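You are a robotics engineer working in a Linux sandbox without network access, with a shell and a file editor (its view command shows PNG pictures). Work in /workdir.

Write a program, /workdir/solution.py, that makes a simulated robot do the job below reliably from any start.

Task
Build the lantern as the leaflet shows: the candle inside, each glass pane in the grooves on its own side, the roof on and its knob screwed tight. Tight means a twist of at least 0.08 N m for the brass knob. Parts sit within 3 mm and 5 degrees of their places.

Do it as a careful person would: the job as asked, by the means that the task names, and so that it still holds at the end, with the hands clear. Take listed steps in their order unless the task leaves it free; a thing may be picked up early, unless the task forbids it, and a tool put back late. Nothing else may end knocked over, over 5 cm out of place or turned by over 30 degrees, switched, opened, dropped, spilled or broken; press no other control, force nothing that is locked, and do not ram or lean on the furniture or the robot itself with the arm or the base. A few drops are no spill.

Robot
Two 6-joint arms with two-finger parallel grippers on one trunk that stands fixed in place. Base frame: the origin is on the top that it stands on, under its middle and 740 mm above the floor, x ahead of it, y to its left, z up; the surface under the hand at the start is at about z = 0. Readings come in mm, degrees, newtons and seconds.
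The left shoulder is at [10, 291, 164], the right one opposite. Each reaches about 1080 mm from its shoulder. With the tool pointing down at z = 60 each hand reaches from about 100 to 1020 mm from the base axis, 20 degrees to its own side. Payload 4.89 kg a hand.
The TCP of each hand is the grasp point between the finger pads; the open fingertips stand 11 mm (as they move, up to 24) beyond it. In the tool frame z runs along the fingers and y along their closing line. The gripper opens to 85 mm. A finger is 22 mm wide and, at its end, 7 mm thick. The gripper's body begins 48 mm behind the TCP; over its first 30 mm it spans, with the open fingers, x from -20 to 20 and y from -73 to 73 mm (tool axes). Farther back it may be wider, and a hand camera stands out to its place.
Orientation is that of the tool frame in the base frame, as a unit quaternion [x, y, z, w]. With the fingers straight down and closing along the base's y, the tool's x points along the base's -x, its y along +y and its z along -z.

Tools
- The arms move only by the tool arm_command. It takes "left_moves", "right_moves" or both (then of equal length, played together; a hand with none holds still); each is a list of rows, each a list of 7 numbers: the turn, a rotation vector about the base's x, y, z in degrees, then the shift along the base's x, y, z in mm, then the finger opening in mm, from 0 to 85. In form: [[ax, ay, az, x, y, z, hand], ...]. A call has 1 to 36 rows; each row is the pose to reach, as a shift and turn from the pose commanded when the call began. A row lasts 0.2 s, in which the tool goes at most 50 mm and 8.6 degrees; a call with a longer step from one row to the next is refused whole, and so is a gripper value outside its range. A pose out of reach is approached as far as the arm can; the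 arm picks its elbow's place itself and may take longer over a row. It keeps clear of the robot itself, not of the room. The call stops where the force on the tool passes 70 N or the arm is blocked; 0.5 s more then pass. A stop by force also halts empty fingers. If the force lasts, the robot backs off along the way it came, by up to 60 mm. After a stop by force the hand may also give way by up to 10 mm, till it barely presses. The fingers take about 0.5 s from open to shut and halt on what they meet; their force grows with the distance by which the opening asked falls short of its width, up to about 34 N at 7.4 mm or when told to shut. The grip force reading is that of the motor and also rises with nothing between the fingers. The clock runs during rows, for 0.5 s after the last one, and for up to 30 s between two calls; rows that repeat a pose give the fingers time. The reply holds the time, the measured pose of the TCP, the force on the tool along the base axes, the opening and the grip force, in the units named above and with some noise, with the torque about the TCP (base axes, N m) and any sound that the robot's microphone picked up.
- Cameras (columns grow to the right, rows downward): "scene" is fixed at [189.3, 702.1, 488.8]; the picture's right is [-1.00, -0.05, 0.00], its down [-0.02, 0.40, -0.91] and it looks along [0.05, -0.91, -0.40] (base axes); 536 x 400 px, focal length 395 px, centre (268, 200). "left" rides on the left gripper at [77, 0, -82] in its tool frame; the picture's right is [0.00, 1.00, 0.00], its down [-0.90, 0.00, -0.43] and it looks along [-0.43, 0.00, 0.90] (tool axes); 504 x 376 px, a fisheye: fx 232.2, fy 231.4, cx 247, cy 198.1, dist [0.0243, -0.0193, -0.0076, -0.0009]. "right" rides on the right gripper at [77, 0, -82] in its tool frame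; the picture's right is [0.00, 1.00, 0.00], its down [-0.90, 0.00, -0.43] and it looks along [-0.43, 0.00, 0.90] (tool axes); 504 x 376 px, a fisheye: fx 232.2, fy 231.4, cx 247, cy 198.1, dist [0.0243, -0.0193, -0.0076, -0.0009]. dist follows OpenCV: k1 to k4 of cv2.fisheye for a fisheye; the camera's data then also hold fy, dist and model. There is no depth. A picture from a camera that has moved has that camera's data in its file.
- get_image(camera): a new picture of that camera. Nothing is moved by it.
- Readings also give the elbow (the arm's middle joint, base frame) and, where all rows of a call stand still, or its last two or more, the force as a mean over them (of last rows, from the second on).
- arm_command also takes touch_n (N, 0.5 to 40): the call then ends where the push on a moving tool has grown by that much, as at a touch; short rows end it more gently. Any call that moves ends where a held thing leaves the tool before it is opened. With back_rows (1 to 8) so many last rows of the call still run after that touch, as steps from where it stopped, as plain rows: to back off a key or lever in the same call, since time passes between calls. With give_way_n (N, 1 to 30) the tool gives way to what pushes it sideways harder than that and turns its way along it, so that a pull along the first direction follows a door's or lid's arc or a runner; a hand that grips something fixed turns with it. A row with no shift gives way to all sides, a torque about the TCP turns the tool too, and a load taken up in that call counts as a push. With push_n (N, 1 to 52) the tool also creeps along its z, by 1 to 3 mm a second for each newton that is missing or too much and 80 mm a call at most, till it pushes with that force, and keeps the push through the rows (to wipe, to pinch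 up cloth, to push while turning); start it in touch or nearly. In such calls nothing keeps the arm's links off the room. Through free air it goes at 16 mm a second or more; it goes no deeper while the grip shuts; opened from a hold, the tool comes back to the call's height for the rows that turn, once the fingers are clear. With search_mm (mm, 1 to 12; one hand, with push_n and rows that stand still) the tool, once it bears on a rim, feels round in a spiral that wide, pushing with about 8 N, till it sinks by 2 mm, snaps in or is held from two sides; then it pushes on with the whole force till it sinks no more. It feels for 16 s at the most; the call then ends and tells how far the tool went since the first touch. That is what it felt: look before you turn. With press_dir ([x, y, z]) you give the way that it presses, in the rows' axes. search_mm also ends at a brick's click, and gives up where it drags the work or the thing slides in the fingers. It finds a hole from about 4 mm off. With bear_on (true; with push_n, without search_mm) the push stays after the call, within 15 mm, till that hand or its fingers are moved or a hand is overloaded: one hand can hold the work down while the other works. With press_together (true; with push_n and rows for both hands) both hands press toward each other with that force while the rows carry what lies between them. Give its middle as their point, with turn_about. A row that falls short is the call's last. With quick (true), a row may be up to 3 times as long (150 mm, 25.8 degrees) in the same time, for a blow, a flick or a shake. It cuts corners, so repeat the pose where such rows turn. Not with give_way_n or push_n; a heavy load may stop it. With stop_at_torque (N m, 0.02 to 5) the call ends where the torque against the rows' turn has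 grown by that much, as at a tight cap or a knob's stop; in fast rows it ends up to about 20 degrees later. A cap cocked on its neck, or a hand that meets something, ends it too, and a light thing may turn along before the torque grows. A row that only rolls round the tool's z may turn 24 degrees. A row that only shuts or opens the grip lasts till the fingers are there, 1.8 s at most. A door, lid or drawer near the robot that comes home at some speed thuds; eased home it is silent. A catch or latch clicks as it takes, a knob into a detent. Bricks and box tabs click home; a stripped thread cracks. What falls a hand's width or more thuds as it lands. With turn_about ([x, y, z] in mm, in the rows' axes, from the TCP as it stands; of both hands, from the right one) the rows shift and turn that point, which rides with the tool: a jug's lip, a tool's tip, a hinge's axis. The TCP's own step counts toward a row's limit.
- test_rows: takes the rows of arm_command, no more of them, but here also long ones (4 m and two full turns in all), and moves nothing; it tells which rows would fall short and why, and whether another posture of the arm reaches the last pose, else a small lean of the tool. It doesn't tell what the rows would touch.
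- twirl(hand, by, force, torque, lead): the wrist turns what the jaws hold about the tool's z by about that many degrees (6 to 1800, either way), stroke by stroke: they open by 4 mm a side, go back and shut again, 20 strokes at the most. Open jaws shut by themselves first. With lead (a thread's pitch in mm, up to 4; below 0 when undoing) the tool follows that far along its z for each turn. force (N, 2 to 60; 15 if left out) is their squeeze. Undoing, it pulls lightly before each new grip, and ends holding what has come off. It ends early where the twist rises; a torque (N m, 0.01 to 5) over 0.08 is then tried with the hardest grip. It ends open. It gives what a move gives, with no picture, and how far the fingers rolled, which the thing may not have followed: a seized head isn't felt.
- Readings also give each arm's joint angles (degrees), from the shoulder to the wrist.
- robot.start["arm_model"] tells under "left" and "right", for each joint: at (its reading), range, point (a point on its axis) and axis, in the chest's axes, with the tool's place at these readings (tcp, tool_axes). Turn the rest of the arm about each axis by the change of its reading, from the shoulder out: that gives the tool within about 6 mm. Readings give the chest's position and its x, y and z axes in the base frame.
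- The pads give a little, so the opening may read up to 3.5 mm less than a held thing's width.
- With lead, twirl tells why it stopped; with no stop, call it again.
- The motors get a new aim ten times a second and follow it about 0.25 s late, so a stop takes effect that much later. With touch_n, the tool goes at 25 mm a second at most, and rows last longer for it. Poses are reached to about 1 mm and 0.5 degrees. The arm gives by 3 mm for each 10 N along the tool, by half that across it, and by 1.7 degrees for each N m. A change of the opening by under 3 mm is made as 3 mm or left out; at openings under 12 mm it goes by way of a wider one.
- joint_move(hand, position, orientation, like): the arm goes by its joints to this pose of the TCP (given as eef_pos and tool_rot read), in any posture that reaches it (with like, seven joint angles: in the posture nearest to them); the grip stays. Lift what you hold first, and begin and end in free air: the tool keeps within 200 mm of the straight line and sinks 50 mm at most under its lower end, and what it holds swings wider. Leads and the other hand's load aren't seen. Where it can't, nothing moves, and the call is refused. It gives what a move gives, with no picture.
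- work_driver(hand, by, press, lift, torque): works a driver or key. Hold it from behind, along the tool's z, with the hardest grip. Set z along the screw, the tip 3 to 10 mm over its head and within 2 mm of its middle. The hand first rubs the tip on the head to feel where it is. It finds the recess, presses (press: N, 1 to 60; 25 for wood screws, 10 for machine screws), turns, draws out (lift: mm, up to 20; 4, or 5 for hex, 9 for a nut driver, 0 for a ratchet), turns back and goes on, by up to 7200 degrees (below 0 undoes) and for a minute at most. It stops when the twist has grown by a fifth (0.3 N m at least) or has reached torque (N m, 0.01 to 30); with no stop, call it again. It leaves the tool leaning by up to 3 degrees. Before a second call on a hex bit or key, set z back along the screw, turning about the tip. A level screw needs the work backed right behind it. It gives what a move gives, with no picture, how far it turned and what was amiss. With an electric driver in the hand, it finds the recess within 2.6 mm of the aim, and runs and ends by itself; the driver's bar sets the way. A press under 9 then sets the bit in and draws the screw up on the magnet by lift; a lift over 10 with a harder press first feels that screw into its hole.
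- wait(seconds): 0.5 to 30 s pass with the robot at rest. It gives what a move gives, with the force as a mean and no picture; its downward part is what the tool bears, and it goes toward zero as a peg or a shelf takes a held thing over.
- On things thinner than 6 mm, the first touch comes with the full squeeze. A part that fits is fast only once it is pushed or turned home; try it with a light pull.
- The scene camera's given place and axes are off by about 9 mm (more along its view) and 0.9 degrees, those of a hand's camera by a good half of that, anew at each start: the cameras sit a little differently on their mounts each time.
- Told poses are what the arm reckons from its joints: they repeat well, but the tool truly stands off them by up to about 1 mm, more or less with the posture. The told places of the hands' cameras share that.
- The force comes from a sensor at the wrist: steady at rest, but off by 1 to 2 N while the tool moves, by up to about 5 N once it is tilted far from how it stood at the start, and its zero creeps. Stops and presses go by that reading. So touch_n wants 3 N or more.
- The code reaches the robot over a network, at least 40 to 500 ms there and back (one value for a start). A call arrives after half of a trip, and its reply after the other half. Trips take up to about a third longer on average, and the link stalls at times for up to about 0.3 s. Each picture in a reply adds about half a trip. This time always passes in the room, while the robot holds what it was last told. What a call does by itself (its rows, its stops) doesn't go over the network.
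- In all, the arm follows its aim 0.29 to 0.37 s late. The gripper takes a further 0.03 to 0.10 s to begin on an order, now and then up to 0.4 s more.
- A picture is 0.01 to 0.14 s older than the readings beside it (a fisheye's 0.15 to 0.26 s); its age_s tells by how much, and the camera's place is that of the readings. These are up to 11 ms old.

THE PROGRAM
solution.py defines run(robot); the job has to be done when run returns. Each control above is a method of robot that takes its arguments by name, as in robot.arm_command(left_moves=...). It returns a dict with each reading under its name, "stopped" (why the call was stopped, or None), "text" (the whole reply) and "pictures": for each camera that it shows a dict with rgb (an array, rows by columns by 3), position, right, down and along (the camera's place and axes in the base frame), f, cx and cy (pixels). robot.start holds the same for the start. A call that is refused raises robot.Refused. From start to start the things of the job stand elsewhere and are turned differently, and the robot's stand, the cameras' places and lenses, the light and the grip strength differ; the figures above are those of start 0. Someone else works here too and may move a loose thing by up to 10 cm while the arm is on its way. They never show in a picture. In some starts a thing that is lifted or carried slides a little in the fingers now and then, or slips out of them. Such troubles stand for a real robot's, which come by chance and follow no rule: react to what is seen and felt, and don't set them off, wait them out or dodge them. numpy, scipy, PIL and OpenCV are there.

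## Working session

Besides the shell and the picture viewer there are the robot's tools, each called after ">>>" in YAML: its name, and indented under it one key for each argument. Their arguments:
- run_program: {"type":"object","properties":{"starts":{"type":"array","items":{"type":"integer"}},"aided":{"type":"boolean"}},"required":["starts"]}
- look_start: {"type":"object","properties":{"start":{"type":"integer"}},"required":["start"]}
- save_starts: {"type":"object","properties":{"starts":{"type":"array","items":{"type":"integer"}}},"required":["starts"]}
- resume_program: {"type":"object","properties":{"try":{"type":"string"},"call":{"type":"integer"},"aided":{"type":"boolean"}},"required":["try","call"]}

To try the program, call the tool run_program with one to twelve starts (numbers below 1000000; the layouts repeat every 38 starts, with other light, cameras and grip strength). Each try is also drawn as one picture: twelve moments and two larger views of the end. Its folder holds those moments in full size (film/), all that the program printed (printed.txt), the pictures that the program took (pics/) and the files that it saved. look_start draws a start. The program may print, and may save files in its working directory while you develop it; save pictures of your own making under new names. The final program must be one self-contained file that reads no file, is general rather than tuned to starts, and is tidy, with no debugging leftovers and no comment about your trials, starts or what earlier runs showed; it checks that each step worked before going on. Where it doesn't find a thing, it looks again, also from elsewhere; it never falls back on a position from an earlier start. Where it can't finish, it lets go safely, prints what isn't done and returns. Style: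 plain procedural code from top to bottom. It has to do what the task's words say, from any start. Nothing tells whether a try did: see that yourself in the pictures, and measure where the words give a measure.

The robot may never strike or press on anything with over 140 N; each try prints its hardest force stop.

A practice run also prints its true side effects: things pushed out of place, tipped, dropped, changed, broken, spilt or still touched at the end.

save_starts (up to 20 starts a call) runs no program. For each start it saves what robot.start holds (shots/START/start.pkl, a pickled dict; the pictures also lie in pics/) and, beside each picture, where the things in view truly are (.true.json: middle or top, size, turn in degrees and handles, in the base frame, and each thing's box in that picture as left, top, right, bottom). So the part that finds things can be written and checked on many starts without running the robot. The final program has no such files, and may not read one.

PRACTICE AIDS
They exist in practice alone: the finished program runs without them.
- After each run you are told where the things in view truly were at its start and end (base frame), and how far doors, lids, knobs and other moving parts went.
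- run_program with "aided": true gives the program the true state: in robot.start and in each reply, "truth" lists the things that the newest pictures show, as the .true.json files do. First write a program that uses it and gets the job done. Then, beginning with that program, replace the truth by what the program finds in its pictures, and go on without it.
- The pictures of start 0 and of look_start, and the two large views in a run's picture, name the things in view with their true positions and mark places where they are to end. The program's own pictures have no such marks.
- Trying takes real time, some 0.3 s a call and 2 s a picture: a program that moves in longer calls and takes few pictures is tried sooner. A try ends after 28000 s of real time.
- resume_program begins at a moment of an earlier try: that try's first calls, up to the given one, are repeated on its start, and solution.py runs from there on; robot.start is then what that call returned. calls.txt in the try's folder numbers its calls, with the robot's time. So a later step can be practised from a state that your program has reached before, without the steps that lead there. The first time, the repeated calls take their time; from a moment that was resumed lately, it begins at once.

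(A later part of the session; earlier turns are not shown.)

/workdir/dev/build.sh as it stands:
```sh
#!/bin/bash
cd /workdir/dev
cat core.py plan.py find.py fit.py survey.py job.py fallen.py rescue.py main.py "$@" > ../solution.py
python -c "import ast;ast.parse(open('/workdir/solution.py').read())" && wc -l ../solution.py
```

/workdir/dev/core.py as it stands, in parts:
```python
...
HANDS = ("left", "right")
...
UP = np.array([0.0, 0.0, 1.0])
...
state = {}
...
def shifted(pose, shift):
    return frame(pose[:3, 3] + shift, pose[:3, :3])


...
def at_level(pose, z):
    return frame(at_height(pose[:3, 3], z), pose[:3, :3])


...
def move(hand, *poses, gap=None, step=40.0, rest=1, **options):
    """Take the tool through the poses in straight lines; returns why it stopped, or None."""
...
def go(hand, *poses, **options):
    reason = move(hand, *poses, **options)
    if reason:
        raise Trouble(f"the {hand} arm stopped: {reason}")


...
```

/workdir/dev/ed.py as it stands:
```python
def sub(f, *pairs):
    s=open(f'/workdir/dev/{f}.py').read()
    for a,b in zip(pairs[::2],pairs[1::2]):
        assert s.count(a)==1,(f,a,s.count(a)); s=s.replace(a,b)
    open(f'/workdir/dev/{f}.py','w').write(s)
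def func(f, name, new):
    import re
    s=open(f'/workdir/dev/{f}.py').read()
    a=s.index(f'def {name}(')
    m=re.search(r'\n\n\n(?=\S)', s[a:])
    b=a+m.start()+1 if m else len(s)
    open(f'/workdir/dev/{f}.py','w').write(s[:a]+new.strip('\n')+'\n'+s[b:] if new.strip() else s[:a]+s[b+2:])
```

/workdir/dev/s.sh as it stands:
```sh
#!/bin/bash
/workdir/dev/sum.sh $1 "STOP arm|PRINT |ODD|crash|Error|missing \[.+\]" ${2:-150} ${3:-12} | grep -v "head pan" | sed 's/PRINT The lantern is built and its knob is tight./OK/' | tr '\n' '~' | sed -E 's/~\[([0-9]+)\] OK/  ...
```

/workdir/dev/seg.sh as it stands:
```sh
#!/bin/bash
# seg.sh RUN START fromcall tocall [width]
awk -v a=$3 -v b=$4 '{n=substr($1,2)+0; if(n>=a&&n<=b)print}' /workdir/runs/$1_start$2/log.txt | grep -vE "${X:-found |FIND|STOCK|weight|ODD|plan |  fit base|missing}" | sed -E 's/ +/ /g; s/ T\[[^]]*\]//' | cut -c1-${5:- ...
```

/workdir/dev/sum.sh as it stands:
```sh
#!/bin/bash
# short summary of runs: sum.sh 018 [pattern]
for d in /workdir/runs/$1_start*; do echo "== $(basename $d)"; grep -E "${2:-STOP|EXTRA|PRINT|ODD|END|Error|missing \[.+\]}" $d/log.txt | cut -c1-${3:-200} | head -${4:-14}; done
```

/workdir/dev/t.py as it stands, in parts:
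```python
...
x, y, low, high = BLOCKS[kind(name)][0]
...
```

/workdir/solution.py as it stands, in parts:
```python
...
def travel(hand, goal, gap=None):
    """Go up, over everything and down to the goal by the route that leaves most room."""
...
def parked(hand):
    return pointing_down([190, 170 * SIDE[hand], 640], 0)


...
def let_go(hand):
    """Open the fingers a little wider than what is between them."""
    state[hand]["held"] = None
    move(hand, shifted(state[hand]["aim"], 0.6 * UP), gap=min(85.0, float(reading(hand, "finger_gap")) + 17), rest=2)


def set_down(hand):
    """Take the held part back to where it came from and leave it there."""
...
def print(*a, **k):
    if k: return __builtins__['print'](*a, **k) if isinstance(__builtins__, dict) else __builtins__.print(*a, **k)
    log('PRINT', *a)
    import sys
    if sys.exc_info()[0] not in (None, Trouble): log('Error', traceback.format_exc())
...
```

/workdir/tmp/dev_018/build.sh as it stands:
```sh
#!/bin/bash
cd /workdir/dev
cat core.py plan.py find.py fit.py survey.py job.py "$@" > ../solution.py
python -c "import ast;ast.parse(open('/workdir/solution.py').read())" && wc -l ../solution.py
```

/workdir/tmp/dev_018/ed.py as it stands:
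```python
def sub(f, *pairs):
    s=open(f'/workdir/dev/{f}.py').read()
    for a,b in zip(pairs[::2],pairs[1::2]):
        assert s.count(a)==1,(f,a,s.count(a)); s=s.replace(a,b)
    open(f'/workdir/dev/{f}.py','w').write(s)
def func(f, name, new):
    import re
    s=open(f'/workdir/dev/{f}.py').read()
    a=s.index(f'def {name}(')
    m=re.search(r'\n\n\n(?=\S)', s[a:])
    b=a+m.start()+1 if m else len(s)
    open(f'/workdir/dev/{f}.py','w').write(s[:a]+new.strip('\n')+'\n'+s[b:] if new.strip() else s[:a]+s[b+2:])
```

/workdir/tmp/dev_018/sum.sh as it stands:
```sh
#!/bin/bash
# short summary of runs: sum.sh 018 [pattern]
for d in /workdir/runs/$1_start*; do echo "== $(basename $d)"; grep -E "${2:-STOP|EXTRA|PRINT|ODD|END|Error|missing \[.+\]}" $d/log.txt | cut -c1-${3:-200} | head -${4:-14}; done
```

>>> run_program:
  starts: [234,235,236,237,238,239,240,241,242,243,244,245]
  aided: true

```text
start 234: the program ran to its end; ended at 1196 s after 538 calls; force stops 0; side effects: none; picture: runs/065_start234/film.png
truly, at the start (base frame, mm): lantern base middle [277.0, -13.0, 15.0], turned 125.0 degrees; grooved post middle [423.0, -75.0, 71.0], turned 93.0 degrees; grooved post middle [426.0, -123.0, 71.0], turned -177.0 degrees; grooved post middle [429.0, -171.0, 71.0], turned 93.0 degrees; grooved post middle [431.0, -219.0, 71.0], turned -177.0 degrees; battery candle middle [402.0, 82.0, 17.0], turned -93.0 degrees; glass pane middle [199.0, 235.0, 60.0], turned -88.0 degrees; glass pane middle [289.0, 336.0, 60.0], turned -83.0 degrees; glass pane middle [195.0, 349.0, 60.0], turned -88.0 degrees; glass pane middle [306.0, 223.0, 60.0], turned -83.0 degrees; copper roof middle [206.0, -240.0, 32.0], turned 27.0 degrees; brass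 knob middle [381.0, 200.0, 13.0], turned -54.0 degrees; post holder middle [427.0, -147.0, 11.0], turned -87.0 degrees; lantern leaflet middle [619.0, 143.0, 133.0], turned -82.0 degrees
truly, at the end (base frame, mm): lantern base middle [278.0, -14.0, 15.0], turned 116.0 degrees; grooved post middle [258.0, -74.0, 69.0], turned 26.0 degrees; grooved post middle [338.0, -35.0, 69.0], turned 117.0 degrees; grooved post middle [298.0, 46.0, 69.0], turned -153.0 degrees; grooved post middle [218.0, 6.0, 69.0], turned -64.0 degrees; battery candle middle [277.0, -14.0, 39.0], turned -127.0 degrees; glass pane middle [298.0, -55.0, 76.0], turned -154.0 degrees; glass pane middle [318.0, 6.0, 76.0], turned 116.0 degrees; glass pane middle [238.0, -34.0, 76.0], turned 117.0 degrees; copper roof middle [278.0, -15.0, 157.0], turned 117.0 degrees; brass knob middle [278.0, -15.0, 191.0], turned -142.0 degrees

start 235: the program ran to its end; ended at 1121 s after 514 calls; force stops 0; side effects: none; picture: runs/065_start235/film.png
truly, at the start (base frame, mm): lantern base middle [357.0, -20.0, 15.0], turned -117.0 degrees; grooved post middle [380.0, -220.0, 71.0], turned 67.0 degrees; grooved post middle [361.0, -265.0, 71.0], turned 157.0 degrees; grooved post middle [342.0, -309.0, 71.0], turned 67.0 degrees; grooved post middle [323.0, -353.0, 71.0], turned 157.0 degrees; battery candle middle [164.0, -45.0, 17.0], turned -176.0 degrees; glass pane middle [202.0, 78.0, 60.0], turned -58.0 degrees; glass pane middle [323.0, 272.0, 60.0], turned -54.0 degrees; glass pane middle [142.0, 175.0, 60.0], turned -58.0 degrees; glass pane middle [391.0, 181.0, 60.0], turned -54.0 degrees; copper roof middle [117.0, -212.0, 32.0], turned 45.0 degrees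; brass knob middle [109.0, -30.0, 13.0], turned -160.0 degrees; lantern leaflet middle [620.0, 9.0, 133.0], turned -78.0 degrees; pane holder middle [357.0, 226.0, 10.0], turned -54.0 degrees; post holder middle [351.0, -287.0, 11.0], turned -113.0 degrees; pane holder middle [171.0, 125.0, 10.0], turned -58.0 degrees
truly, at the end (base frame, mm): lantern base middle [356.0, -20.0, 15.0], turned -117.0 degrees; grooved post middle [296.0, -39.0, 69.0], turned -27.0 degrees; glass pane middle [336.0, -60.0, 76.0], turned 153.0 degrees; copper roof middle [356.0, -20.0, 157.0], turned 63.0 degrees; brass knob middle [356.0, -20.0, 191.0], turned 27.0 degrees

start 236: the program ran to its end; ended at 1192 s after 623 calls; force stops 0; side effects: none; picture: runs/065_start236/film.png
truly, at the start (base frame, mm): lantern base middle [257.0, 10.0, 15.0], turned 3.0 degrees; grooved post middle [365.0, -178.0, 71.0], turned 93.0 degrees; grooved post middle [368.0, -225.0, 71.0], turned -177.0 degrees; grooved post middle [371.0, -273.0, 71.0], turned 93.0 degrees; grooved post middle [374.0, -321.0, 71.0], turned -177.0 degrees; battery candle middle [281.0, -101.0, 17.0], turned 22.0 degrees; glass pane middle [268.0, 212.0, 60.0], turned -62.0 degrees; glass pane middle [397.0, 267.0, 60.0], turned -77.0 degrees; glass pane middle [215.0, 312.0, 60.0], turned -62.0 degrees; glass pane middle [426.0, 156.0, 60.0], turned -77.0 degrees; copper roof middle [198.0, -242.0, 32.0], turned 17.0 degrees; brass knob middle [444.0, -138.0, 13.0], turned -143.0 degrees; post holder middle [369.0, -249.0, 11.0], turned -87.0 degrees; lantern leaflet middle [644.0, 44.0, 133.0], turned -84.0 degrees; pane holder middle [411.0, 211.0, 10.0], turned -77.0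 degrees
truly, at the end (base frame, mm): lantern base middle [257.0, 10.0, 15.0], turned 3.0 degrees; glass pane middle [259.0, -35.0, 76.0], turned -177.0 degrees; copper roof middle [256.0, 10.0, 157.0], turned 3.0 degrees; brass knob middle [256.0, 10.0, 191.0], turned -140.0 degrees

start 237: the program ran to its end; ended at 1602 s after 698 calls; force stops 0; side effects: none; picture: runs/065_start237/film.png
truly, at the start (base frame, mm): lantern base middle [358.0, 46.0, 15.0], turned 107.0 degrees; grooved post middle [414.0, -137.0, 71.0], turned 72.0 degrees; grooved post middle [399.0, -182.0, 71.0], turned 162.0 degrees; grooved post middle [385.0, -228.0, 71.0], turned 72.0 degrees; grooved post middle [370.0, -274.0, 71.0], turned 162.0 degrees; battery candle middle [164.0, 77.0, 17.0], turned 48.0 degrees; glass pane middle [186.0, 179.0, 60.0], turned -101.0 degrees; glass pane middle [334.0, 316.0, 60.0], turned -97.0 degrees; glass pane middle [208.0, 290.0, 60.0], turned -101.0 degrees; glass pane middle [323.0, 203.0, 60.0], turned -97.0 degrees; copper roof middle [95.0, -164.0, 32.0], turned -151.0 degrees; brass knob middle [239.0, 20.0, 13.0], turned 85.0 degrees; lantern leaflet middle [609.0, 56.0, 133.0], turned -82.0 degrees; post holder middle [392.0, -205.0, 11.0], turned -108.0 degrees; pane holder middle [329.0, 260.0, 10.0], turned -97.0 degrees
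truly, at the end (base frame, mm): lantern base middle [358.0, 46.0, 15.0], turned 94.0 degrees; grooved post middle [310.0, 88.0, 69.0], turned -87.0 degrees; grooved post middle [316.0, -2.0, 69.0], turned 4.0 degrees; glass pane middle [361.0, 0.0, 76.0], turned -176.0 degrees; glass pane middle [313.0, 43.0, 76.0], turned 94.0 degrees; copper roof middle [358.0, 45.0, 157.0], turned -86.0 degrees; brass knob middle [357.0, 45.0, 191.0], turned -116.0 degrees

start 238: the program ran to its end; ended at 978 s after 530 calls; force stops 0; side effects: none; picture: runs/065_start238/film.png
truly, at the start (base frame, mm): lantern base middle [262.0, 1.0, 15.0], turned -101.0 degrees; grooved post middle [350.0, -159.0, 71.0], turned 110.0 degrees; grooved post middle [367.0, -204.0, 71.0], turned -160.0 degrees; grooved post middle [383.0, -249.0, 71.0], turned 110.0 degrees; grooved post middle [400.0, -294.0, 71.0], turned -160.0 degrees; battery candle middle [380.0, 26.0, 17.0], turned 0.0 degrees; glass pane middle [188.0, 261.0, 60.0], turned -110.0 degrees; glass pane middle [386.0, 303.0, 60.0], turned -95.0 degrees; glass pane middle [227.0, 368.0, 60.0], turned -110.0 degrees; glass pane middle [378.0, 189.0, 60.0], turned -95.0 degrees; copper roof middle [232.0, -245.0, 32.0], turned 93.0 degrees; brass knob middle [403.0, -45.0, 13.0], turned 6.0 degrees; lantern leaflet middle [578.0, 129.0, 133.0], turned -94.0 degrees; post holder middle [375.0, -227.0, 11.0], turned -70.0 degrees; pane holder middle [382.0, 246.0, 10.0], turned -95.0 degrees
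truly, at the end (base frame, mm): lantern base middle [259.0, 1.0, 15.0], turned -105.0 degrees; grooved post middle [291.0, -54.0, 69.0], turned 75.0 degrees; grooved post middle [227.0, 56.0, 69.0], turned -105.0 degrees; grooved post middle [314.0, 33.0, 69.0], turned 165.0 degrees; grooved post middle [204.0, -30.0, 69.0], turned -15.0 degrees; battery candle middle [258.0, 1.0, 39.0], turned 15.0 degrees; glass pane middle [302.0, -10.0, 76.0], turned 76.0 degrees; glass pane middle [270.0, 45.0, 76.0], turned 166.0 degrees; glass pane middle [215.0, 13.0, 76.0], turned -104.0 degrees; glass pane middle [247.0, -42.0, 76.0], turned 166.0 degrees; copper roof middle [259.0, 1.0, 157.0], turned 76.0 degrees; brass knob middle [259.0, 1.0, 191.0], turned 83.0 degrees

start 239: the program ran to its end; ended at 1206 s after 574 calls; force stops 0; side effects: none; picture: runs/065_start239/film.png
truly, at the start (base frame, mm): lantern base middle [170.0, 163.0, 15.0], turned 142.0 degrees; grooved post middle [326.0, -62.0, 71.0], turned 93.0 degrees; grooved post middle [329.0, -110.0, 71.0], turned -177.0 degrees; grooved post middle [332.0, -158.0, 71.0], turned 93.0 degrees; grooved post middle [334.0, -206.0, 71.0], turned -177.0 degrees; battery candle middle [398.0, -294.0, 17.0], turned -16.0 degrees; glass pane middle [277.0, 319.0, 60.0], turned -88.0 degrees; glass pane middle [404.0, 251.0, 60.0], turned -109.0 degrees; glass pane middle [273.0, 433.0, 60.0], turned -88.0 degrees; glass pane middle [369.0, 143.0, 60.0], turned -109.0 degrees; copper roof middle [139.0, -122.0, 32.0], turned 133.0 degrees; brass knob middle [378.0, 32.0, 13.0], turned -63.0 degrees; lantern leaflet middle [600.0, 126.0, 133.0], turned -98.0 degrees; pane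 holder middle [274.0, 376.0, 10.0], turned -88.0 degrees; pane holder middle [387.0, 197.0, 10.0], turned -109.0 degrees; post holder middle [330.0, -134.0, 11.0], turned -87.0 degrees
truly, at the end (base frame, mm): lantern base middle [170.0, 163.0, 15.0], turned 140.0 degrees; grooved post middle [175.0, 99.0, 69.0], turned 50.0 degrees; grooved post middle [107.0, 158.0, 69.0], turned -40.0 degrees; grooved post middle [234.0, 168.0, 69.0], turned 140.0 degrees; grooved post middle [165.0, 226.0, 69.0], turned -130.0 degrees; battery candle middle [170.0, 163.0, 39.0], turned -26.0 degrees; glass pane middle [205.0, 134.0, 76.0], turned 50.0 degrees; glass pane middle [199.0, 198.0, 76.0], turned 140.0 degrees; glass pane middle [136.0, 192.0, 76.0], turned 50.0 degrees; glass pane middle [141.0, 129.0, 76.0], turned 140.0 degrees; copper roof middle [170.0, 163.0, 157.0], turned 140.0 degrees; brass knob middle [170.0, 163.0, 191.0], turned -68.0 degrees

start 240: the program ran to its end; ended at 1022 s after 530 calls; force stops 0; side effects: none; picture: runs/065_start240/film.png
truly, at the start (base frame, mm): lantern base middle [187.0, -64.0, 15.0], turned -82.0 degrees; grooved post middle [438.0, -78.0, 71.0], turned 76.0 degrees; grooved post middle [427.0, -124.0, 71.0], turned 166.0 degrees; grooved post middle [416.0, -171.0, 71.0], turned 76.0 degrees; grooved post middle [404.0, -218.0, 71.0], turned 166.0 degrees; battery candle middle [114.0, -190.0, 17.0], turned -109.0 degrees; glass pane middle [234.0, 167.0, 60.0], turned -65.0 degrees; glass pane middle [389.0, 178.0, 60.0], turned -73.0 degrees; glass pane middle [185.0, 270.0, 60.0], turned -65.0 degrees; glass pane middle [425.0, 70.0, 60.0], turned -73.0 degrees; copper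 roof middle [272.0, -326.0, 32.0], turned 102.0 degrees; brass knob middle [85.0, -128.0, 13.0], turned -151.0 degrees; lantern leaflet middle [637.0, 47.0, 133.0], turned -101.0 degrees; post holder middle [421.0, -148.0, 11.0], turned -104.0 degrees; pane holder middle [407.0, 124.0, 10.0], turned -73.0 degrees
truly, at the end (base frame, mm): lantern base middle [187.0, -64.0, 15.0], turned -83.0 degrees; grooved post middle [137.0, -25.0, 69.0], turned -83.0 degrees; grooved post middle [226.0, -13.0, 69.0], turned -172.0 degrees; grooved post middle [149.0, -114.0, 69.0], turned 8.0 degrees; grooved post middle [238.0, -102.0, 69.0], turned 98.0 degrees; battery candle middle [187.0, -64.0, 39.0], turned -103.0 degrees; glass pane middle [193.0, -108.0, 76.0], turned -172.0 degrees; glass pane middle [232.0, -57.0, 76.0], turned -82.0 degrees; glass pane middle [181.0, -19.0, 76.0], turned -172.0 degrees; glass pane middle [143.0, -69.0, 76.0], turned -83.0 degrees; copper roof middle [187.0, -63.0, 157.0], turned -172.0 degrees; brass knob middle [187.0, -63.0, 191.0], turned -139.0 degrees

start 241: the program ran to its end; ended at 1181 s after 553 calls; force stops 0; side effects: none; picture: runs/065_start241/film.png
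truly, at the start (base frame, mm): lantern base middle [314.0, 53.0, 15.0], turned 130.0 degrees; grooved post middle [382.0, -115.0, 71.0], turned 84.0 degrees; grooved post middle [377.0, -163.0, 71.0], turned 174.0 degrees; grooved post middle [373.0, -211.0, 71.0], turned 84.0 degrees; grooved post middle [368.0, -259.0, 71.0], turned 174.0 degrees; battery candle middle [534.0, -289.0, 17.0], turned -136.0 degrees; glass pane middle [108.0, 170.0, 60.0], turned -105.0 degrees; glass pane middle [409.0, 351.0, 60.0], turned -91.0 degrees; glass pane middle [137.0, 280.0, 60.0], turned -105.0 degrees; glass pane middle [409.0, 237.0, 60.0], turned -91.0 degrees; copper roof middle [248.0, -214.0, 32.0], turned 84.0 degrees; brass knob middle [107.0, 27.0, 13.0], turned -156.0 degrees; pane holder middle [409.0, 294.0, 10.0], turned -91.0 degrees; lantern leaflet middle [608.0, 54.0, 133.0], turned -92.0 degrees; pane holder middle [121.0, 225.0, 10.0], turned -105.0 degrees; post holder middle [375.0, -187.0, 11.0], turned -96.0 degrees
truly, at the end (base frame, mm): lantern base middle [313.0, 53.0, 15.0], turned 130.0 degrees; grooved post middle [308.0, -10.0, 69.0], turned 41.0 degrees; grooved post middle [250.0, 58.0, 69.0], turned -49.0 degrees; glass pane middle [279.0, 24.0, 76.0], turned 130.0 degrees; copper roof middle [313.0, 53.0, 157.0], turned 131.0 degrees; brass knob middle [313.0, 53.0, 191.0], turned 65.0 degrees

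start 242: the program ran to its end; ended at 1091 s after 543 calls; force stops 0; side effects: none; picture: runs/065_start242/film.png
truly, at the start (base frame, mm): lantern base middle [235.0, 67.0, 15.0], turned -88.0 degrees; grooved post middle [465.0, -53.0, 71.0], turned 73.0 degrees; grooved post middle [450.0, -99.0, 71.0], turned 163.0 degrees; grooved post middle [436.0, -145.0, 71.0], turned 73.0 degrees; grooved post middle [422.0, -191.0, 71.0], turned 163.0 degrees; battery candle middle [196.0, 196.0, 17.0], turned -14.0 degrees; glass pane middle [227.0, 305.0, 60.0], turned -74.0 degrees; glass pane middle [335.0, 410.0, 60.0], turned -96.0 degrees; glass pane middle [196.0, 414.0, 60.0], turned -74.0 degrees; glass pane middle [326.0, 296.0, 60.0], turned -96.0 degrees; copper roof middle [92.0, -238.0, 32.0], turned -28.0 degrees; brass knob middle [364.0, 196.0, 13.0], turned -121.0 degrees; lantern leaflet middle [640.0, 48.0, 133.0], turned -86.0 degrees; post holder middle [443.0, -122.0, 11.0], turned -107.0 degrees; picture slat middle [415.0, 885.0, 54.0], turned -90.0 degrees
truly, at the end (base frame, mm): lantern base middle [235.0, 67.0, 15.0], turned -94.0 degrees; grooved post middle [188.0, 25.0, 69.0], turned -3.0 degrees; grooved post middle [283.0, 110.0, 69.0], turned 176.0 degrees; grooved post middle [193.0, 115.0, 69.0], turned -93.0 degrees; grooved post middle [278.0, 20.0, 69.0], turned 87.0 degrees; battery candle middle [235.0, 67.0, 39.0], turned -17.0 degrees; glass pane middle [233.0, 23.0, 76.0], turned -3.0 degrees; glass pane middle [280.0, 65.0, 76.0], turned 87.0 degrees; glass pane middle [191.0, 71.0, 76.0], turned 87.0 degrees; copper roof middle [236.0, 68.0, 157.0], turned -3.0 degrees; brass knob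 middle [236.0, 68.0, 191.0], turned -63.0 degrees

start 243: the simulator could not run this start; take another

start 244: the program ran to its end; ended at 1328 s after 624 calls; force stops 0; side effects: none; picture: runs/065_start244/film.png
truly, at the start (base frame, mm): lantern base middle [220.0, -55.0, 15.0], turned -129.0 degrees; grooved post middle [388.0, -199.0, 71.0], turned 86.0 degrees; grooved post middle [384.0, -247.0, 71.0], turned 176.0 degrees; grooved post middle [380.0, -295.0, 71.0], turned 86.0 degrees; grooved post middle [376.0, -343.0, 71.0], turned 176.0 degrees; battery candle middle [349.0, -33.0, 17.0], turned -59.0 degrees; glass pane middle [180.0, 149.0, 60.0], turned -88.0 degrees; glass pane middle [427.0, 180.0, 60.0], turned -83.0 degrees; glass pane middle [177.0, 263.0, 60.0], turned -88.0 degrees; glass pane middle [445.0, 67.0, 60.0], turned -83.0 degrees; copper roof middle [253.0, -256.0, 32.0], turned 169.0 degrees; brass knob middle [342.0, 37.0, 13.0], turned 18.0 degrees; lantern leaflet middle [623.0, -39.0, 133.0], turned -90.0 degrees; pane holder middle [436.0, 123.0, 10.0], turned -83.0 degrees; post holder middle [382.0, -271.0, 11.0], turned -94.0 degrees
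truly, at the end (base frame, mm): lantern base middle [220.0, -56.0, 15.0], turned -136.0 degrees; grooved post middle [284.0, -56.0, 69.0], turned 135.0 degrees; grooved post middle [220.0, 8.0, 69.0], turned -135.0 degrees; grooved post middle [156.0, -55.0, 69.0], turned -45.0 degrees; glass pane middle [252.0, -24.0, 76.0], turned 135.0 degrees; glass pane middle [188.0, -24.0, 76.0], turned 45.0 degrees; copper roof middle [220.0, -56.0, 157.0], turned 45.0 degrees; brass knob middle [220.0, -56.0, 191.0], turned 6.0 degrees

start 245: the program ran to its end; ended at 1147 s after 532 calls; force stops 0; side effects: none; picture: runs/065_start245/film.png
truly, at the start (base frame, mm): lantern base middle [306.0, 20.0, 15.0], turned -149.0 degrees; grooved post middle [430.0, -113.0, 71.0], turned 71.0 degrees; grooved post middle [414.0, -158.0, 71.0], turned 161.0 degrees; grooved post middle [399.0, -204.0, 71.0], turned 71.0 degrees; grooved post middle [383.0, -249.0, 71.0], turned 161.0 degrees; battery candle middle [188.0, 155.0, 17.0], turned -29.0 degrees; glass pane middle [264.0, 256.0, 60.0], turned -62.0 degrees; glass pane middle [381.0, 370.0, 60.0], turned -92.0 degrees; glass pane middle [211.0, 357.0, 60.0], turned -62.0 degrees; glass pane middle [380.0, 256.0, 60.0], turned -92.0 degrees; copper roof middle [252.0, -266.0, 32.0], turned 11.0 degrees; brass knob middle [430.0, 120.0, 13.0], turned -28.0 degrees; lantern leaflet middle [609.0, 11.0, 133.0], turned -97.0 degrees; post holder middle [407.0, -181.0, 11.0], turned -109.0 degrees; pane holder middle [380.0, 313.0, 10.0], turned -92.0 degrees
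truly, at the end (base frame, mm): lantern base middle [306.0, 19.0, 15.0], turned -157.0 degrees; grooved post middle [282.0, -40.0, 69.0], turned 23.0 degrees; grooved post middle [365.0, -4.0, 69.0], turned 113.0 degrees; grooved post middle [330.0, 78.0, 69.0], turned -156.0 degrees; grooved post middle [247.0, 43.0, 69.0], turned -66.0 degrees; battery candle middle [306.0, 20.0, 39.0], turned -65.0 degrees; glass pane middle [324.0, -22.0, 76.0], turned 24.0 degrees; glass pane middle [347.0, 37.0, 76.0], turned 113.0 degrees; glass pane middle [289.0, 61.0, 76.0], turned -157.0 degrees; glass pane middle [265.0, 1.0, 76.0], turned 113.0 degrees; copper roof middle [306.0, 20.0, 157.0], turned 114.0 degrees; brass knob middle [306.0, 20.0, 191.0], turned 179.0 degrees
```

```bash
cd /workdir; dev/s.sh 065 170 8; cat runs/065_start243/* 2>/dev/null | head -5
```

```text
== 065_start234 OK@538
== 065_start235 OK@514
== 065_start236
[453] STOP arm_command stopped in row 4 (left hand): the held thing left the tool; the commanded pose is now the measured one
[453] PRINT At the roof: the left arm stopped: stopped in row 4 (left hand): the held thing left the tool; the commanded pose is now the measured one. OK@623
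== 065_start237
[187] STOP arm_command stopped in row 8 (left hand): the held thing left the tool; the commanded pose is now the measured one
[187] PRINT At the post 3: the left arm stopped: stopped in row 8 (left hand): the held thing left the tool; the commanded pose is now the measured one.
[205]   ODD {'name': 'grooved post', 'centre': [314.0, -94.0, 8.0], 'size': [16.0, 16.0, 130.0], 'yaw': 103.0, 'tilt': 90, 'foot_top_z': [0.0, 16.0]}
[223]   ODD {'name': 'grooved post', 'centre': [314.0, -94.0, 8.0], 'size': [16.0, 16.0, 130.0], 'yaw': 103.0, 'tilt': 90, 'foot_top_z': [0.0, 16.0]}
[223] missing ['post 3']
[571] PRINT At the knob: the knob is not between the fingers. OK@698
== 065_start238 OK@530
== 065_start239
[344] PRINT At the green pane: no free way for the left arm. OK@574
== 065_start240 OK@530
== 065_start241 OK@553
== 065_start242 OK@543
== 065_start244
[426] PRINT At the roof: the roof is not where it was. OK@624
== 065_start245 OK@532
```

```bash
cd /workdir; X="found |FIND|STOCK|ODD|  fit base|missing|grooves" dev/seg.sh 065 239 325 400 170 | head -30; echo; X="FIND|STOCK|ODD|  fit base|missing|grooves" dev/seg.sh 065 237 555 640 170 | head -40
```

```text
[326] ends yellow pane v61 d[0.1 0.8] pitch -0.2 | err [-0.4 0.5 1.6] yaw 0.0 tilt 0
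[326] fit post 1 v[61] s0.3 q[0.98] d[0.2 0.19 0. ] r[-0.03 0.05 0.45] [233.8 170.84 4. ] y142.32 l[-0.05 0.01] | err [-0.3 -0.1 -0. ] yaw 0.3 tilt 0
[326] fit post 3 v[61] s0.3 q[0.68] d[ 0.04 -0.19 0. ] r[-0.05 0.04 0.49] [163.1 226.52 4. ] y-127.64 l[ 0.01 -0.06] | err [ 0.1 0.5 -0. ] yaw 0.4 tilt 0
[338] peck yellow pane off [-0.4 0.2] -> above 1.7 l t636.9 p[200.4, 197.2, 116.4] F[-0.6, -0.1, 0.9] gap 2.9
[344] shows yellow pane True 0.6274509803921569
[344] TAKE green pane cpu 74
[344] plan green pane 5.6 left lean 15
[344] PRINT At the green pane: no free way for the left arm.
[379] TAKE green pane cpu 90
[379] plan green pane 5.3 right lean 15
[383] fit green pane v[71] s2 q[0.85] d[ 0.03 -0.02 0. ] r[-0.02 -0. 0. ] [275.39 432.15 6. ] y91.64 l[-0.34 0.01] | err [ 1.1 -0.8 -0. ] yaw -0.4 tilt 0
[387] fit green pane v[71, 72] s4 q[0.83 0.81] d[ 0.17 -0.43 0. ] r[-0.3 0. -0.03] [275.82 432.33 6. ] y91.61 l[-0.63 -0. ] | err [ 1.2 -0.7 -0. ] yaw -0.4 tilt 0
[387] fit green pane v[71, 72] s4 q[0.78 0.79] d[ 0.19 -5. -0. ] r[-0.61 0. 0.01] [276.39 432.37 6.01] y91.65 l[-0.95 -0.01] | err [ 1.5 -0.6 -0. ] yaw -0.4 tilt 0
[387] fit green pane v[71, 72] s4 q[0.82 0.71] d[0.18 3.31 0. ] r[-0.46 -0. -0.08] [276.08 432.35 6. ] y91.56 l[-0.8 -0. ] | err [ 1.3 -0.7 -0. ] yaw -0.4 tilt 0
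[387] fit green pane v[71, 72] s4 q[0.83 0.81] d[ 0.16 -0.46 0. ] r[-0.3 -0. -6. ] [275.83 432.37 6. ] y91.63 l[-0.63 -0.02] | err [ 1.2 -0.6 -0. ] yaw -0.4 tilt 0
[387] fit green pane v[71, 72] s4 q[0.83 0.82] d[ 0.16 -0.42 0. ] r[-0.3 -0. 5.94] [275.83 432.28 6. ] y91.58 l[-0.64 0.02] | err [ 1.2 -0.7 -0. ] yaw -0.4 tilt 0
[387] fit green pane v[71, 72] s2 q[0.82 0.81] d[ 0. -0.03 0. ] r[-0.01 -0. 0.03] [275.86 432.28 6. ] y91.61 l[-0.65 0.02] | err [ 1.2 -0.7 -0. ] yaw -0.4 tilt 0
[389] weight -0.4
[393] ends green pane v73 d[-0.4 0. ] pitch -0.0 | err [ 0.6 -0.3 -0. ] yaw 0.4 tilt 0
[395] weight 0.1
[395] PUT right grip [-3.92 0. 93.11] y-0.00 l[14.89 0. ]
[399] ends green pane v74 d[-0. -0.] pitch -0.0 | err [-0.4 0.5 -0.4] yaw -0.1 tilt 0

[559] fit roof v[99] s2 q[0.98] d[0.14 0.88 0. ] r[ 0. 0. -0.03] [357.7 45.62 125. ] y107.48 l[0. 0.] | err [-0.3 0.6 -0. ] yaw 0.5 tilt 0
[559] shows roof True False
[559] TAKE knob cpu 165
[559] plan knob 5.1 right lean 15
[563] found knob score 0.50 moved 0.8 q1.00 [239.4 19.77 0. ] y0.00 l[0. 0.] | err [ 0.4 -0.2 0. ] yaw 0.0 tilt 0
[563] fit knob v[100] s2 q[1.] d[-0.01 -0. 0. ] r[0. 0. 0.] [239.39 19.77 0. ] y0.00 l[0. 0.] | err [ 0.4 -0.2 0. ] yaw 0.0 tilt 0
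[567] fit knob v[101] s2 q[0.83] d[-0.93 0.65 0. ] r[0. 0. 0.] [238.46 20.42 0. ] y0.00 l[0. 0.] | err [-0.5 0.4 0. ] yaw 0.0 tilt 0
[569] weight 1.5
[571] PRINT At the knob: the knob is not between the fingers.
[607] found base score 0.94 moved 1.5 q0.86 [357. 45.11 0. ] y17.33 l[0. 0.] | err [-1. -0.9 0. ] yaw 0.3 tilt 0
[607] found knob score 0.37 moved 11.7 q0.92 [154.7 -20.97 0. ] y0.00 l[0. 0.] | err [-1.3 0. 0. ] yaw 0.0 tilt 0
[607] SPOT knob [160. -20. 14.] yaw 0 score 0.89
[619] search knob [110, 111, 112] [155.9 -20.6 11.7] tilt 164.7 | err [-0.7 0.7 1.1] yaw 0.0 tilt 0
[631] search knob [110, 111, 112, 113, 114, 115] [155.9 -20.7 12.9] tilt 151.1 | err [-0.6 -0.8 2.1] yaw 0.0 tilt 0
[631] fit knob v[110, 111, 112, 113, 114, 115] s3 q[0.89 0.76 1. 0.57 0.6 0.54] d[ 0.47 1.82 -2.58] r[ 3.11 -0.67 0.07] [152.28 -26.88 29.59] y156.89 l[11.7 22.04] | err 
[631] found knob score 0.63 moved 0.1 q0.85 [155.35 -20.82 0. ] y-21.98 l[0. 0.] | err [-0.7 0.2 0. ] yaw 0.0 tilt 0
[631] TAKE knob cpu 181
[631] plan knob 11.8 left lean 0
[635] found knob score 0.63 moved 0.5 q1.00 [154.88 -20.78 0. ] y-21.98 l[0. 0.] | err [-1.1 0.2 0. ] yaw 0.0 tilt 0
[635] fit knob v[116] s2 q[1.] d[ 0. -0.01 0. ] r[0. 0. 0.] [154.89 -20.78 0. ] y-21.98 l[0. 0.] | err [-1.1 0.2 0. ] yaw 0.0 tilt 0
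[639] fit knob v[117] s2 q[0.99] d[0.89 0.03 0. ] r[0. 0. 0.] [155.72 -21.09 0. ] y-21.98 l[0. 0.] | err [-0.3 -0.1 0. ] yaw 0.0 tilt 0
```

View /workdir/runs/065_start238/film.png

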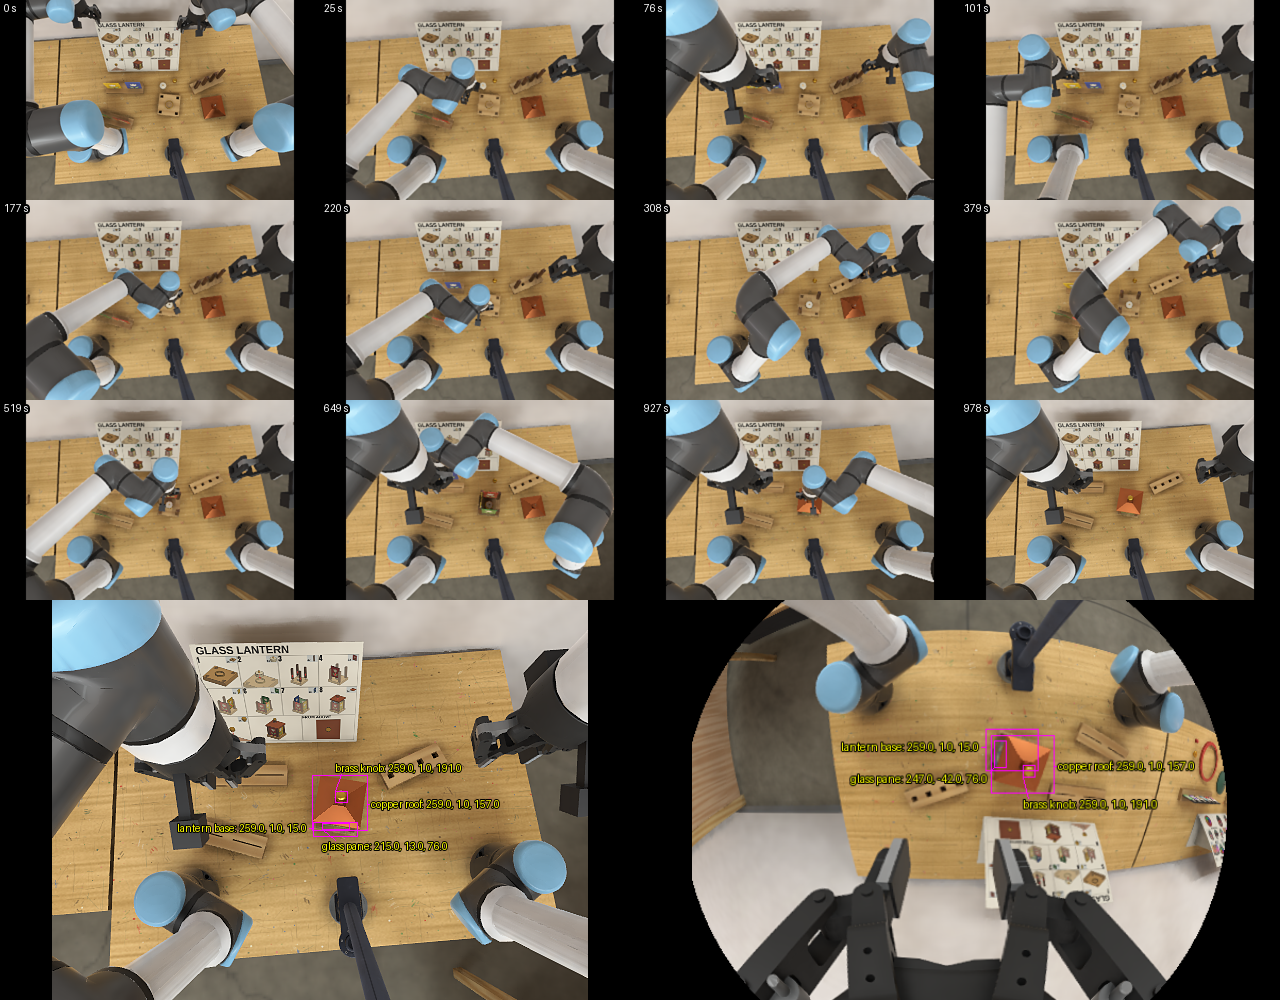

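```bash
cd /workdir; ls tmp | head -50; ls runs/065_start238/film; cat runs/065_start238/printed.txt
```

```text
P4.pkl
a.png
b.png
c.png
cal4.txt
caldata.pkl
dev_018
ends.pkl
ends2.pkl
fallen.pkl
leaf.png
m0.png
m1.png
m2.png
p1.txt
p2.txt
pc.pkl
pl.pkl
s0_left.png
s0_right.png
s0_scene.png
s1_left.png
s1_right.png
s1_scene.png
sv38.pkl
sv39.pkl
sv40.pkl
sv41.pkl
sv42.pkl
sv43.pkl
sv44.pkl
sv45.pkl
sv46.pkl
sv47.pkl
sv48.pkl
sv49.pkl
t.py
w.py
00_0s.png
01_25s.png
02_76s.png
03_101s.png
04_177s.png
05_220s.png
06_308s.png
07_379s.png
08_519s.png
09_649s.png
10_927s.png
11_978s.png
```

View /workdir/tmp/leaf.png

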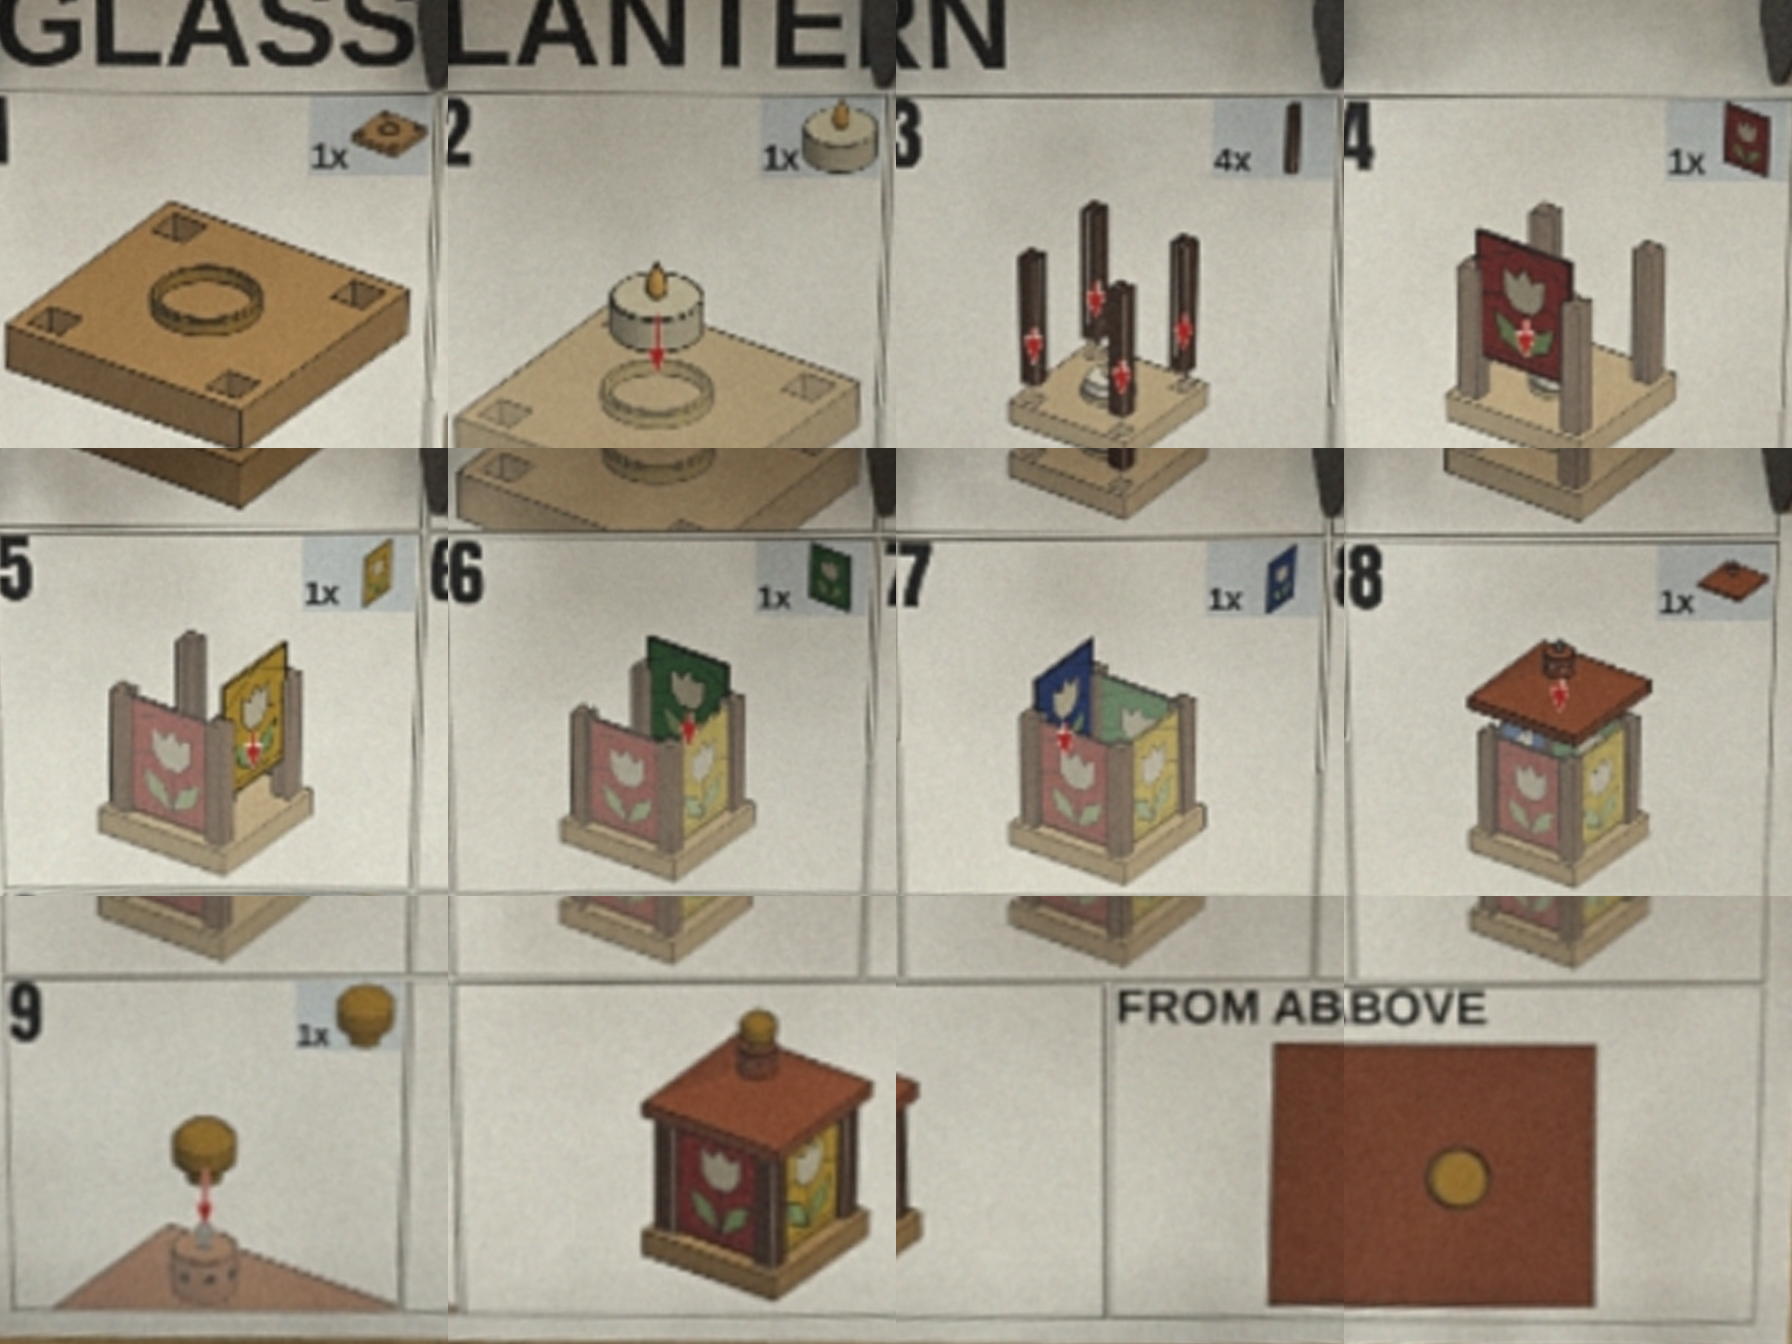

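```bash
cd /workdir/dev; python - <<'E'
from ed import *
func('main','withdraw','''
def withdraw():
    """Set down what is still held, on the spot if there is no way back, and take the hand out of the way."""
    for hand in HANDS:
        try:
            if state[hand]["held"]:
                set_down(hand)
        except Trouble:
            move(hand, at_level(state[hand]["aim"], 20), step=5, touch_n=4)
            let_go(hand)
            go(hand, shifted(state[hand]["aim"], 60 * UP), step=15)
    travel(state["hand"], parked(state["hand"]))
''')
E
head -5 core.py; ./build.sh; python -m pyflakes ../solution.py 2>&1 | head; python - <<'E'
import ast,re
src=open('/workdir/solution.py').read(); t=ast.parse(src)
names=[n.name for n in t.body if isinstance(n,ast.FunctionDef)]+[x.id for n in t.body if isinstance(n,ast.Assign) for tt in n.targets for x in ast.walk(tt) if isinstance(x,ast.Name)]
for n in names:
    if len(re.findall(r'\b'+n+r'\b',src))<2: print('unused',n)
print('dups',[n for n in set(names) if names.count(n)>1])
print('long',[(i+1,len(l)) for i,l in enumerate(src.split('\n')) if len(l)>130])
for f in t.body:
    if isinstance(f,ast.FunctionDef):
        st={x.id for x in ast.walk(f) if isinstance(x,ast.Name) and isinstance(x.ctx,ast.Store)}|{a.arg for a in f.args.args}
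        ld={x.id for x in ast.walk(f) if isinstance(x,ast.Name) and isinstance(x.ctx,ast.Load)}
        if st-ld-{'_'}: print(f.name,st-ld)
print(re.findall(r'truth|open\(|pickle|time\.|aided',src))
print([l for l in src.split('\n') if '#' in l])
E
```

```text
from itertools import product

import cv2
import numpy as np
from scipy.ndimage import gaussian_filter1d
1866 ../solution.py
python3.13: No module named pyflakes
dups []
long [(827, 131), (842, 131), (921, 132), (1066, 131), (1435, 135), (1463, 132), (1605, 139), (1608, 136), (1647, 137), (1679, 132), (1684, 131), (1687, 136)]
[]
['# ---------------------------------------------------------------- geometry', '# ---------------------------------------------------------------- moving the arms', '# ---------------------------------------------------------------- cameras', '# ---------------------------------------------------------------- keeping clear', '# ---------------------------------------------------------------- finding things by their colours', "# ---------------------------------------------------------------- fitting a thing's edges to pictures", '# ---------------------------------------------------------------- surveying the table', '# ---------------------------------------------------------------- choosing how to move a part', '# ---------------------------------------------------------------- taking a part', '# ---------------------------------------------------------------- putting a part in', '# ---------------------------------------------------------------- finding a part that has fallen', '# ---------------------------------------------------------------- picking up a part that has fallen', '# ---------------------------------------------------------------- the job']
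```

```bash
cd /workdir; awk 'length>125{print FILENAME":"FNR": "$0}' dev/{core,plan,find,fit,survey,job,fallen,rescue,main}.py
```

```text
dev/core.py:20: COLOUR_OF = {"candle": "white", **dict.fromkeys(POSTS, "walnut"), **dict(zip(PANES, COLOURS)), "roof": "copper", "knob": "brass"}
dev/core.py:329:     turned = np.concatenate([np.full(len(a), gap_between(views[i]["tool"], views[j]["tool"])[1] > 45) for i, j, a, _ in links])
dev/fit.py:157:     profiles = [sample(light, line[:, None] + offsets[:, None] * [0, 1], cv2.INTER_CUBIC).mean(0) for line in (pixels, beside)]
dev/fit.py:173:     score = np.exp(-(trials[:, 1:] / [1.5, 0.7]) ** 2) @ [0.05, 0.4] - np.abs(trials / spread) ** [2, 1, 2] @ [0.08, 0.1, 0.08]
dev/survey.py:19:     return max((fit_edges(views, name, start, spread_of(name, shift), reaches) for start in starts), key=lambda fit: fit[1].mean())
dev/survey.py:34:     return max((refine(name, at_level(pose, z), views) for z in heights), key=lambda fit: fit[1].mean() + lead * in_holder(fit[0]))
dev/survey.py:65:     loose = [name for name in ("roof", *PANES, *POSTS[::-1], "candle", "knob") if name not in state["built"] and name not in held]
dev/survey.py:113:         for x, y, z, yaw in ((330, 100, 330, 0), (300, 100, 200, 110), (300, 100, 200, 0), (300, 100, 200, -110), (300, 0, 200, 0)):
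dev/job.py:21:              pointing_down([0, 0, GRIP_HEIGHT[kind(name)] - 12], yaw) @ frame([0, 0, 0], turn([0, lean, 0])) @ frame(-12 * UP))
dev/job.py:122:         starts = [moved(pose, pads, [0, 0, dz], [0, angle, 0]) for dz, angle in ((0, 0), (-z, 0), (0, 2 * pitch), (0, -2 * pitch))]
dev/job.py:268:         entries = [[seat @ frame([side * (41 + x), 0, depth + z], turn([0, side * tilt, 0])) @ frame([-41 * side, 0, 0]) @ grip
dev/job.py:269:                     for x, z, tilt in ((-1.8, 5, 6), (-1.8, -5, 6), (1.6, -5, 6), (1.6, -5, 0), (0, -7, 0))] for side in (1, -1)]
dev/job.py:293:     rooms = clearance(hand, [shifted(pose, rise * UP) for pose in poses for rise in (0, 50, 110)], arm["gap"], load=load_of(hand))
dev/job.py:346:         return votes([view], points[None], blocks(state["things"], [name]))[..., COLOURS.index(COLOUR_OF[name])].mean() > 0.12
dev/fallen.py:29:         shapes = [(line, np.r_[line[::2] + [0, 26, 0], line[::2] - [0, 26, 0]], range(0, 360 if np.ptp(line[:, 2]) else 180, 6))
dev/fallen.py:82:         guesses += [rated(moved(pose, waist_of(name, pose), random.normal(0, 1.6 * scatter * size, 3), random.normal(0, 25 * size, 3)))
dev/fallen.py:106:     groove = sum(groove_line(name, pose @ standing([0, 0, 0], yaw), view, heights) for view in views for yaw in range(0, 360, 90))
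dev/fallen.py:110:     matches = [max((groove[first + k:first + k + 113].sum() + wood[30 + k:160 + k].sum() - 0.01 * k * k, k) for k in range(-15, 16))
dev/rescue.py:42:                     pose = frame(tips + 0.15 * lean * UP, turn(lean * spin(toward) @ across) @ spin(heading(way) + yaw) @ DOWN)
dev/rescue.py:64:         down = [shifted(start @ frame(-min(rise, 45) * UP), max(0, rise - 45) * UP) for start, _, _ in pushes for rise in (0, 20, 45, 130)]
dev/rescue.py:67:             spaces = np.minimum(clearance(hand, down, 0).reshape(-1, 4).min(1), clearance(hand, along, 0, [name]).reshape(-1, 3).min(1))
dev/rescue.py:90:         offers = {hand: [(best_place(OTHER[hand], name, grip, places_of(name))[0], grip) for grip in straight] for hand in HANDS}
dev/rescue.py:106:     pose = fit_edges(views, name, pose, (2, 0.3, 2, 0.2, 2, 0) if lying else (2, 2, 0.3, 0.2, 0.2, 2), (3, 1.5), waist_of(name, pose))[0]
dev/rescue.py:138:     room, hand, toward, lean, yaw = max(ways, key=lambda way: min(way[0], 6) * 8 + way[3] + way[4] / 12 + (way[1] == state["hand"]))
dev/rescue.py:143:     spots = spots[np.argsort(from_blocks(np.c_[spots, 0 * spots[:, 0]][:, None], blocks(state["things"], ["knob"]) + STAND))[-12:]]
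dev/rescue.py:146:     rooms = clearance(hand, [shifted(end, rise * UP) for _, end in ends for rise in (0, 100, 240)], gap, ["knob"]).reshape(-1, 3).min(1)
```

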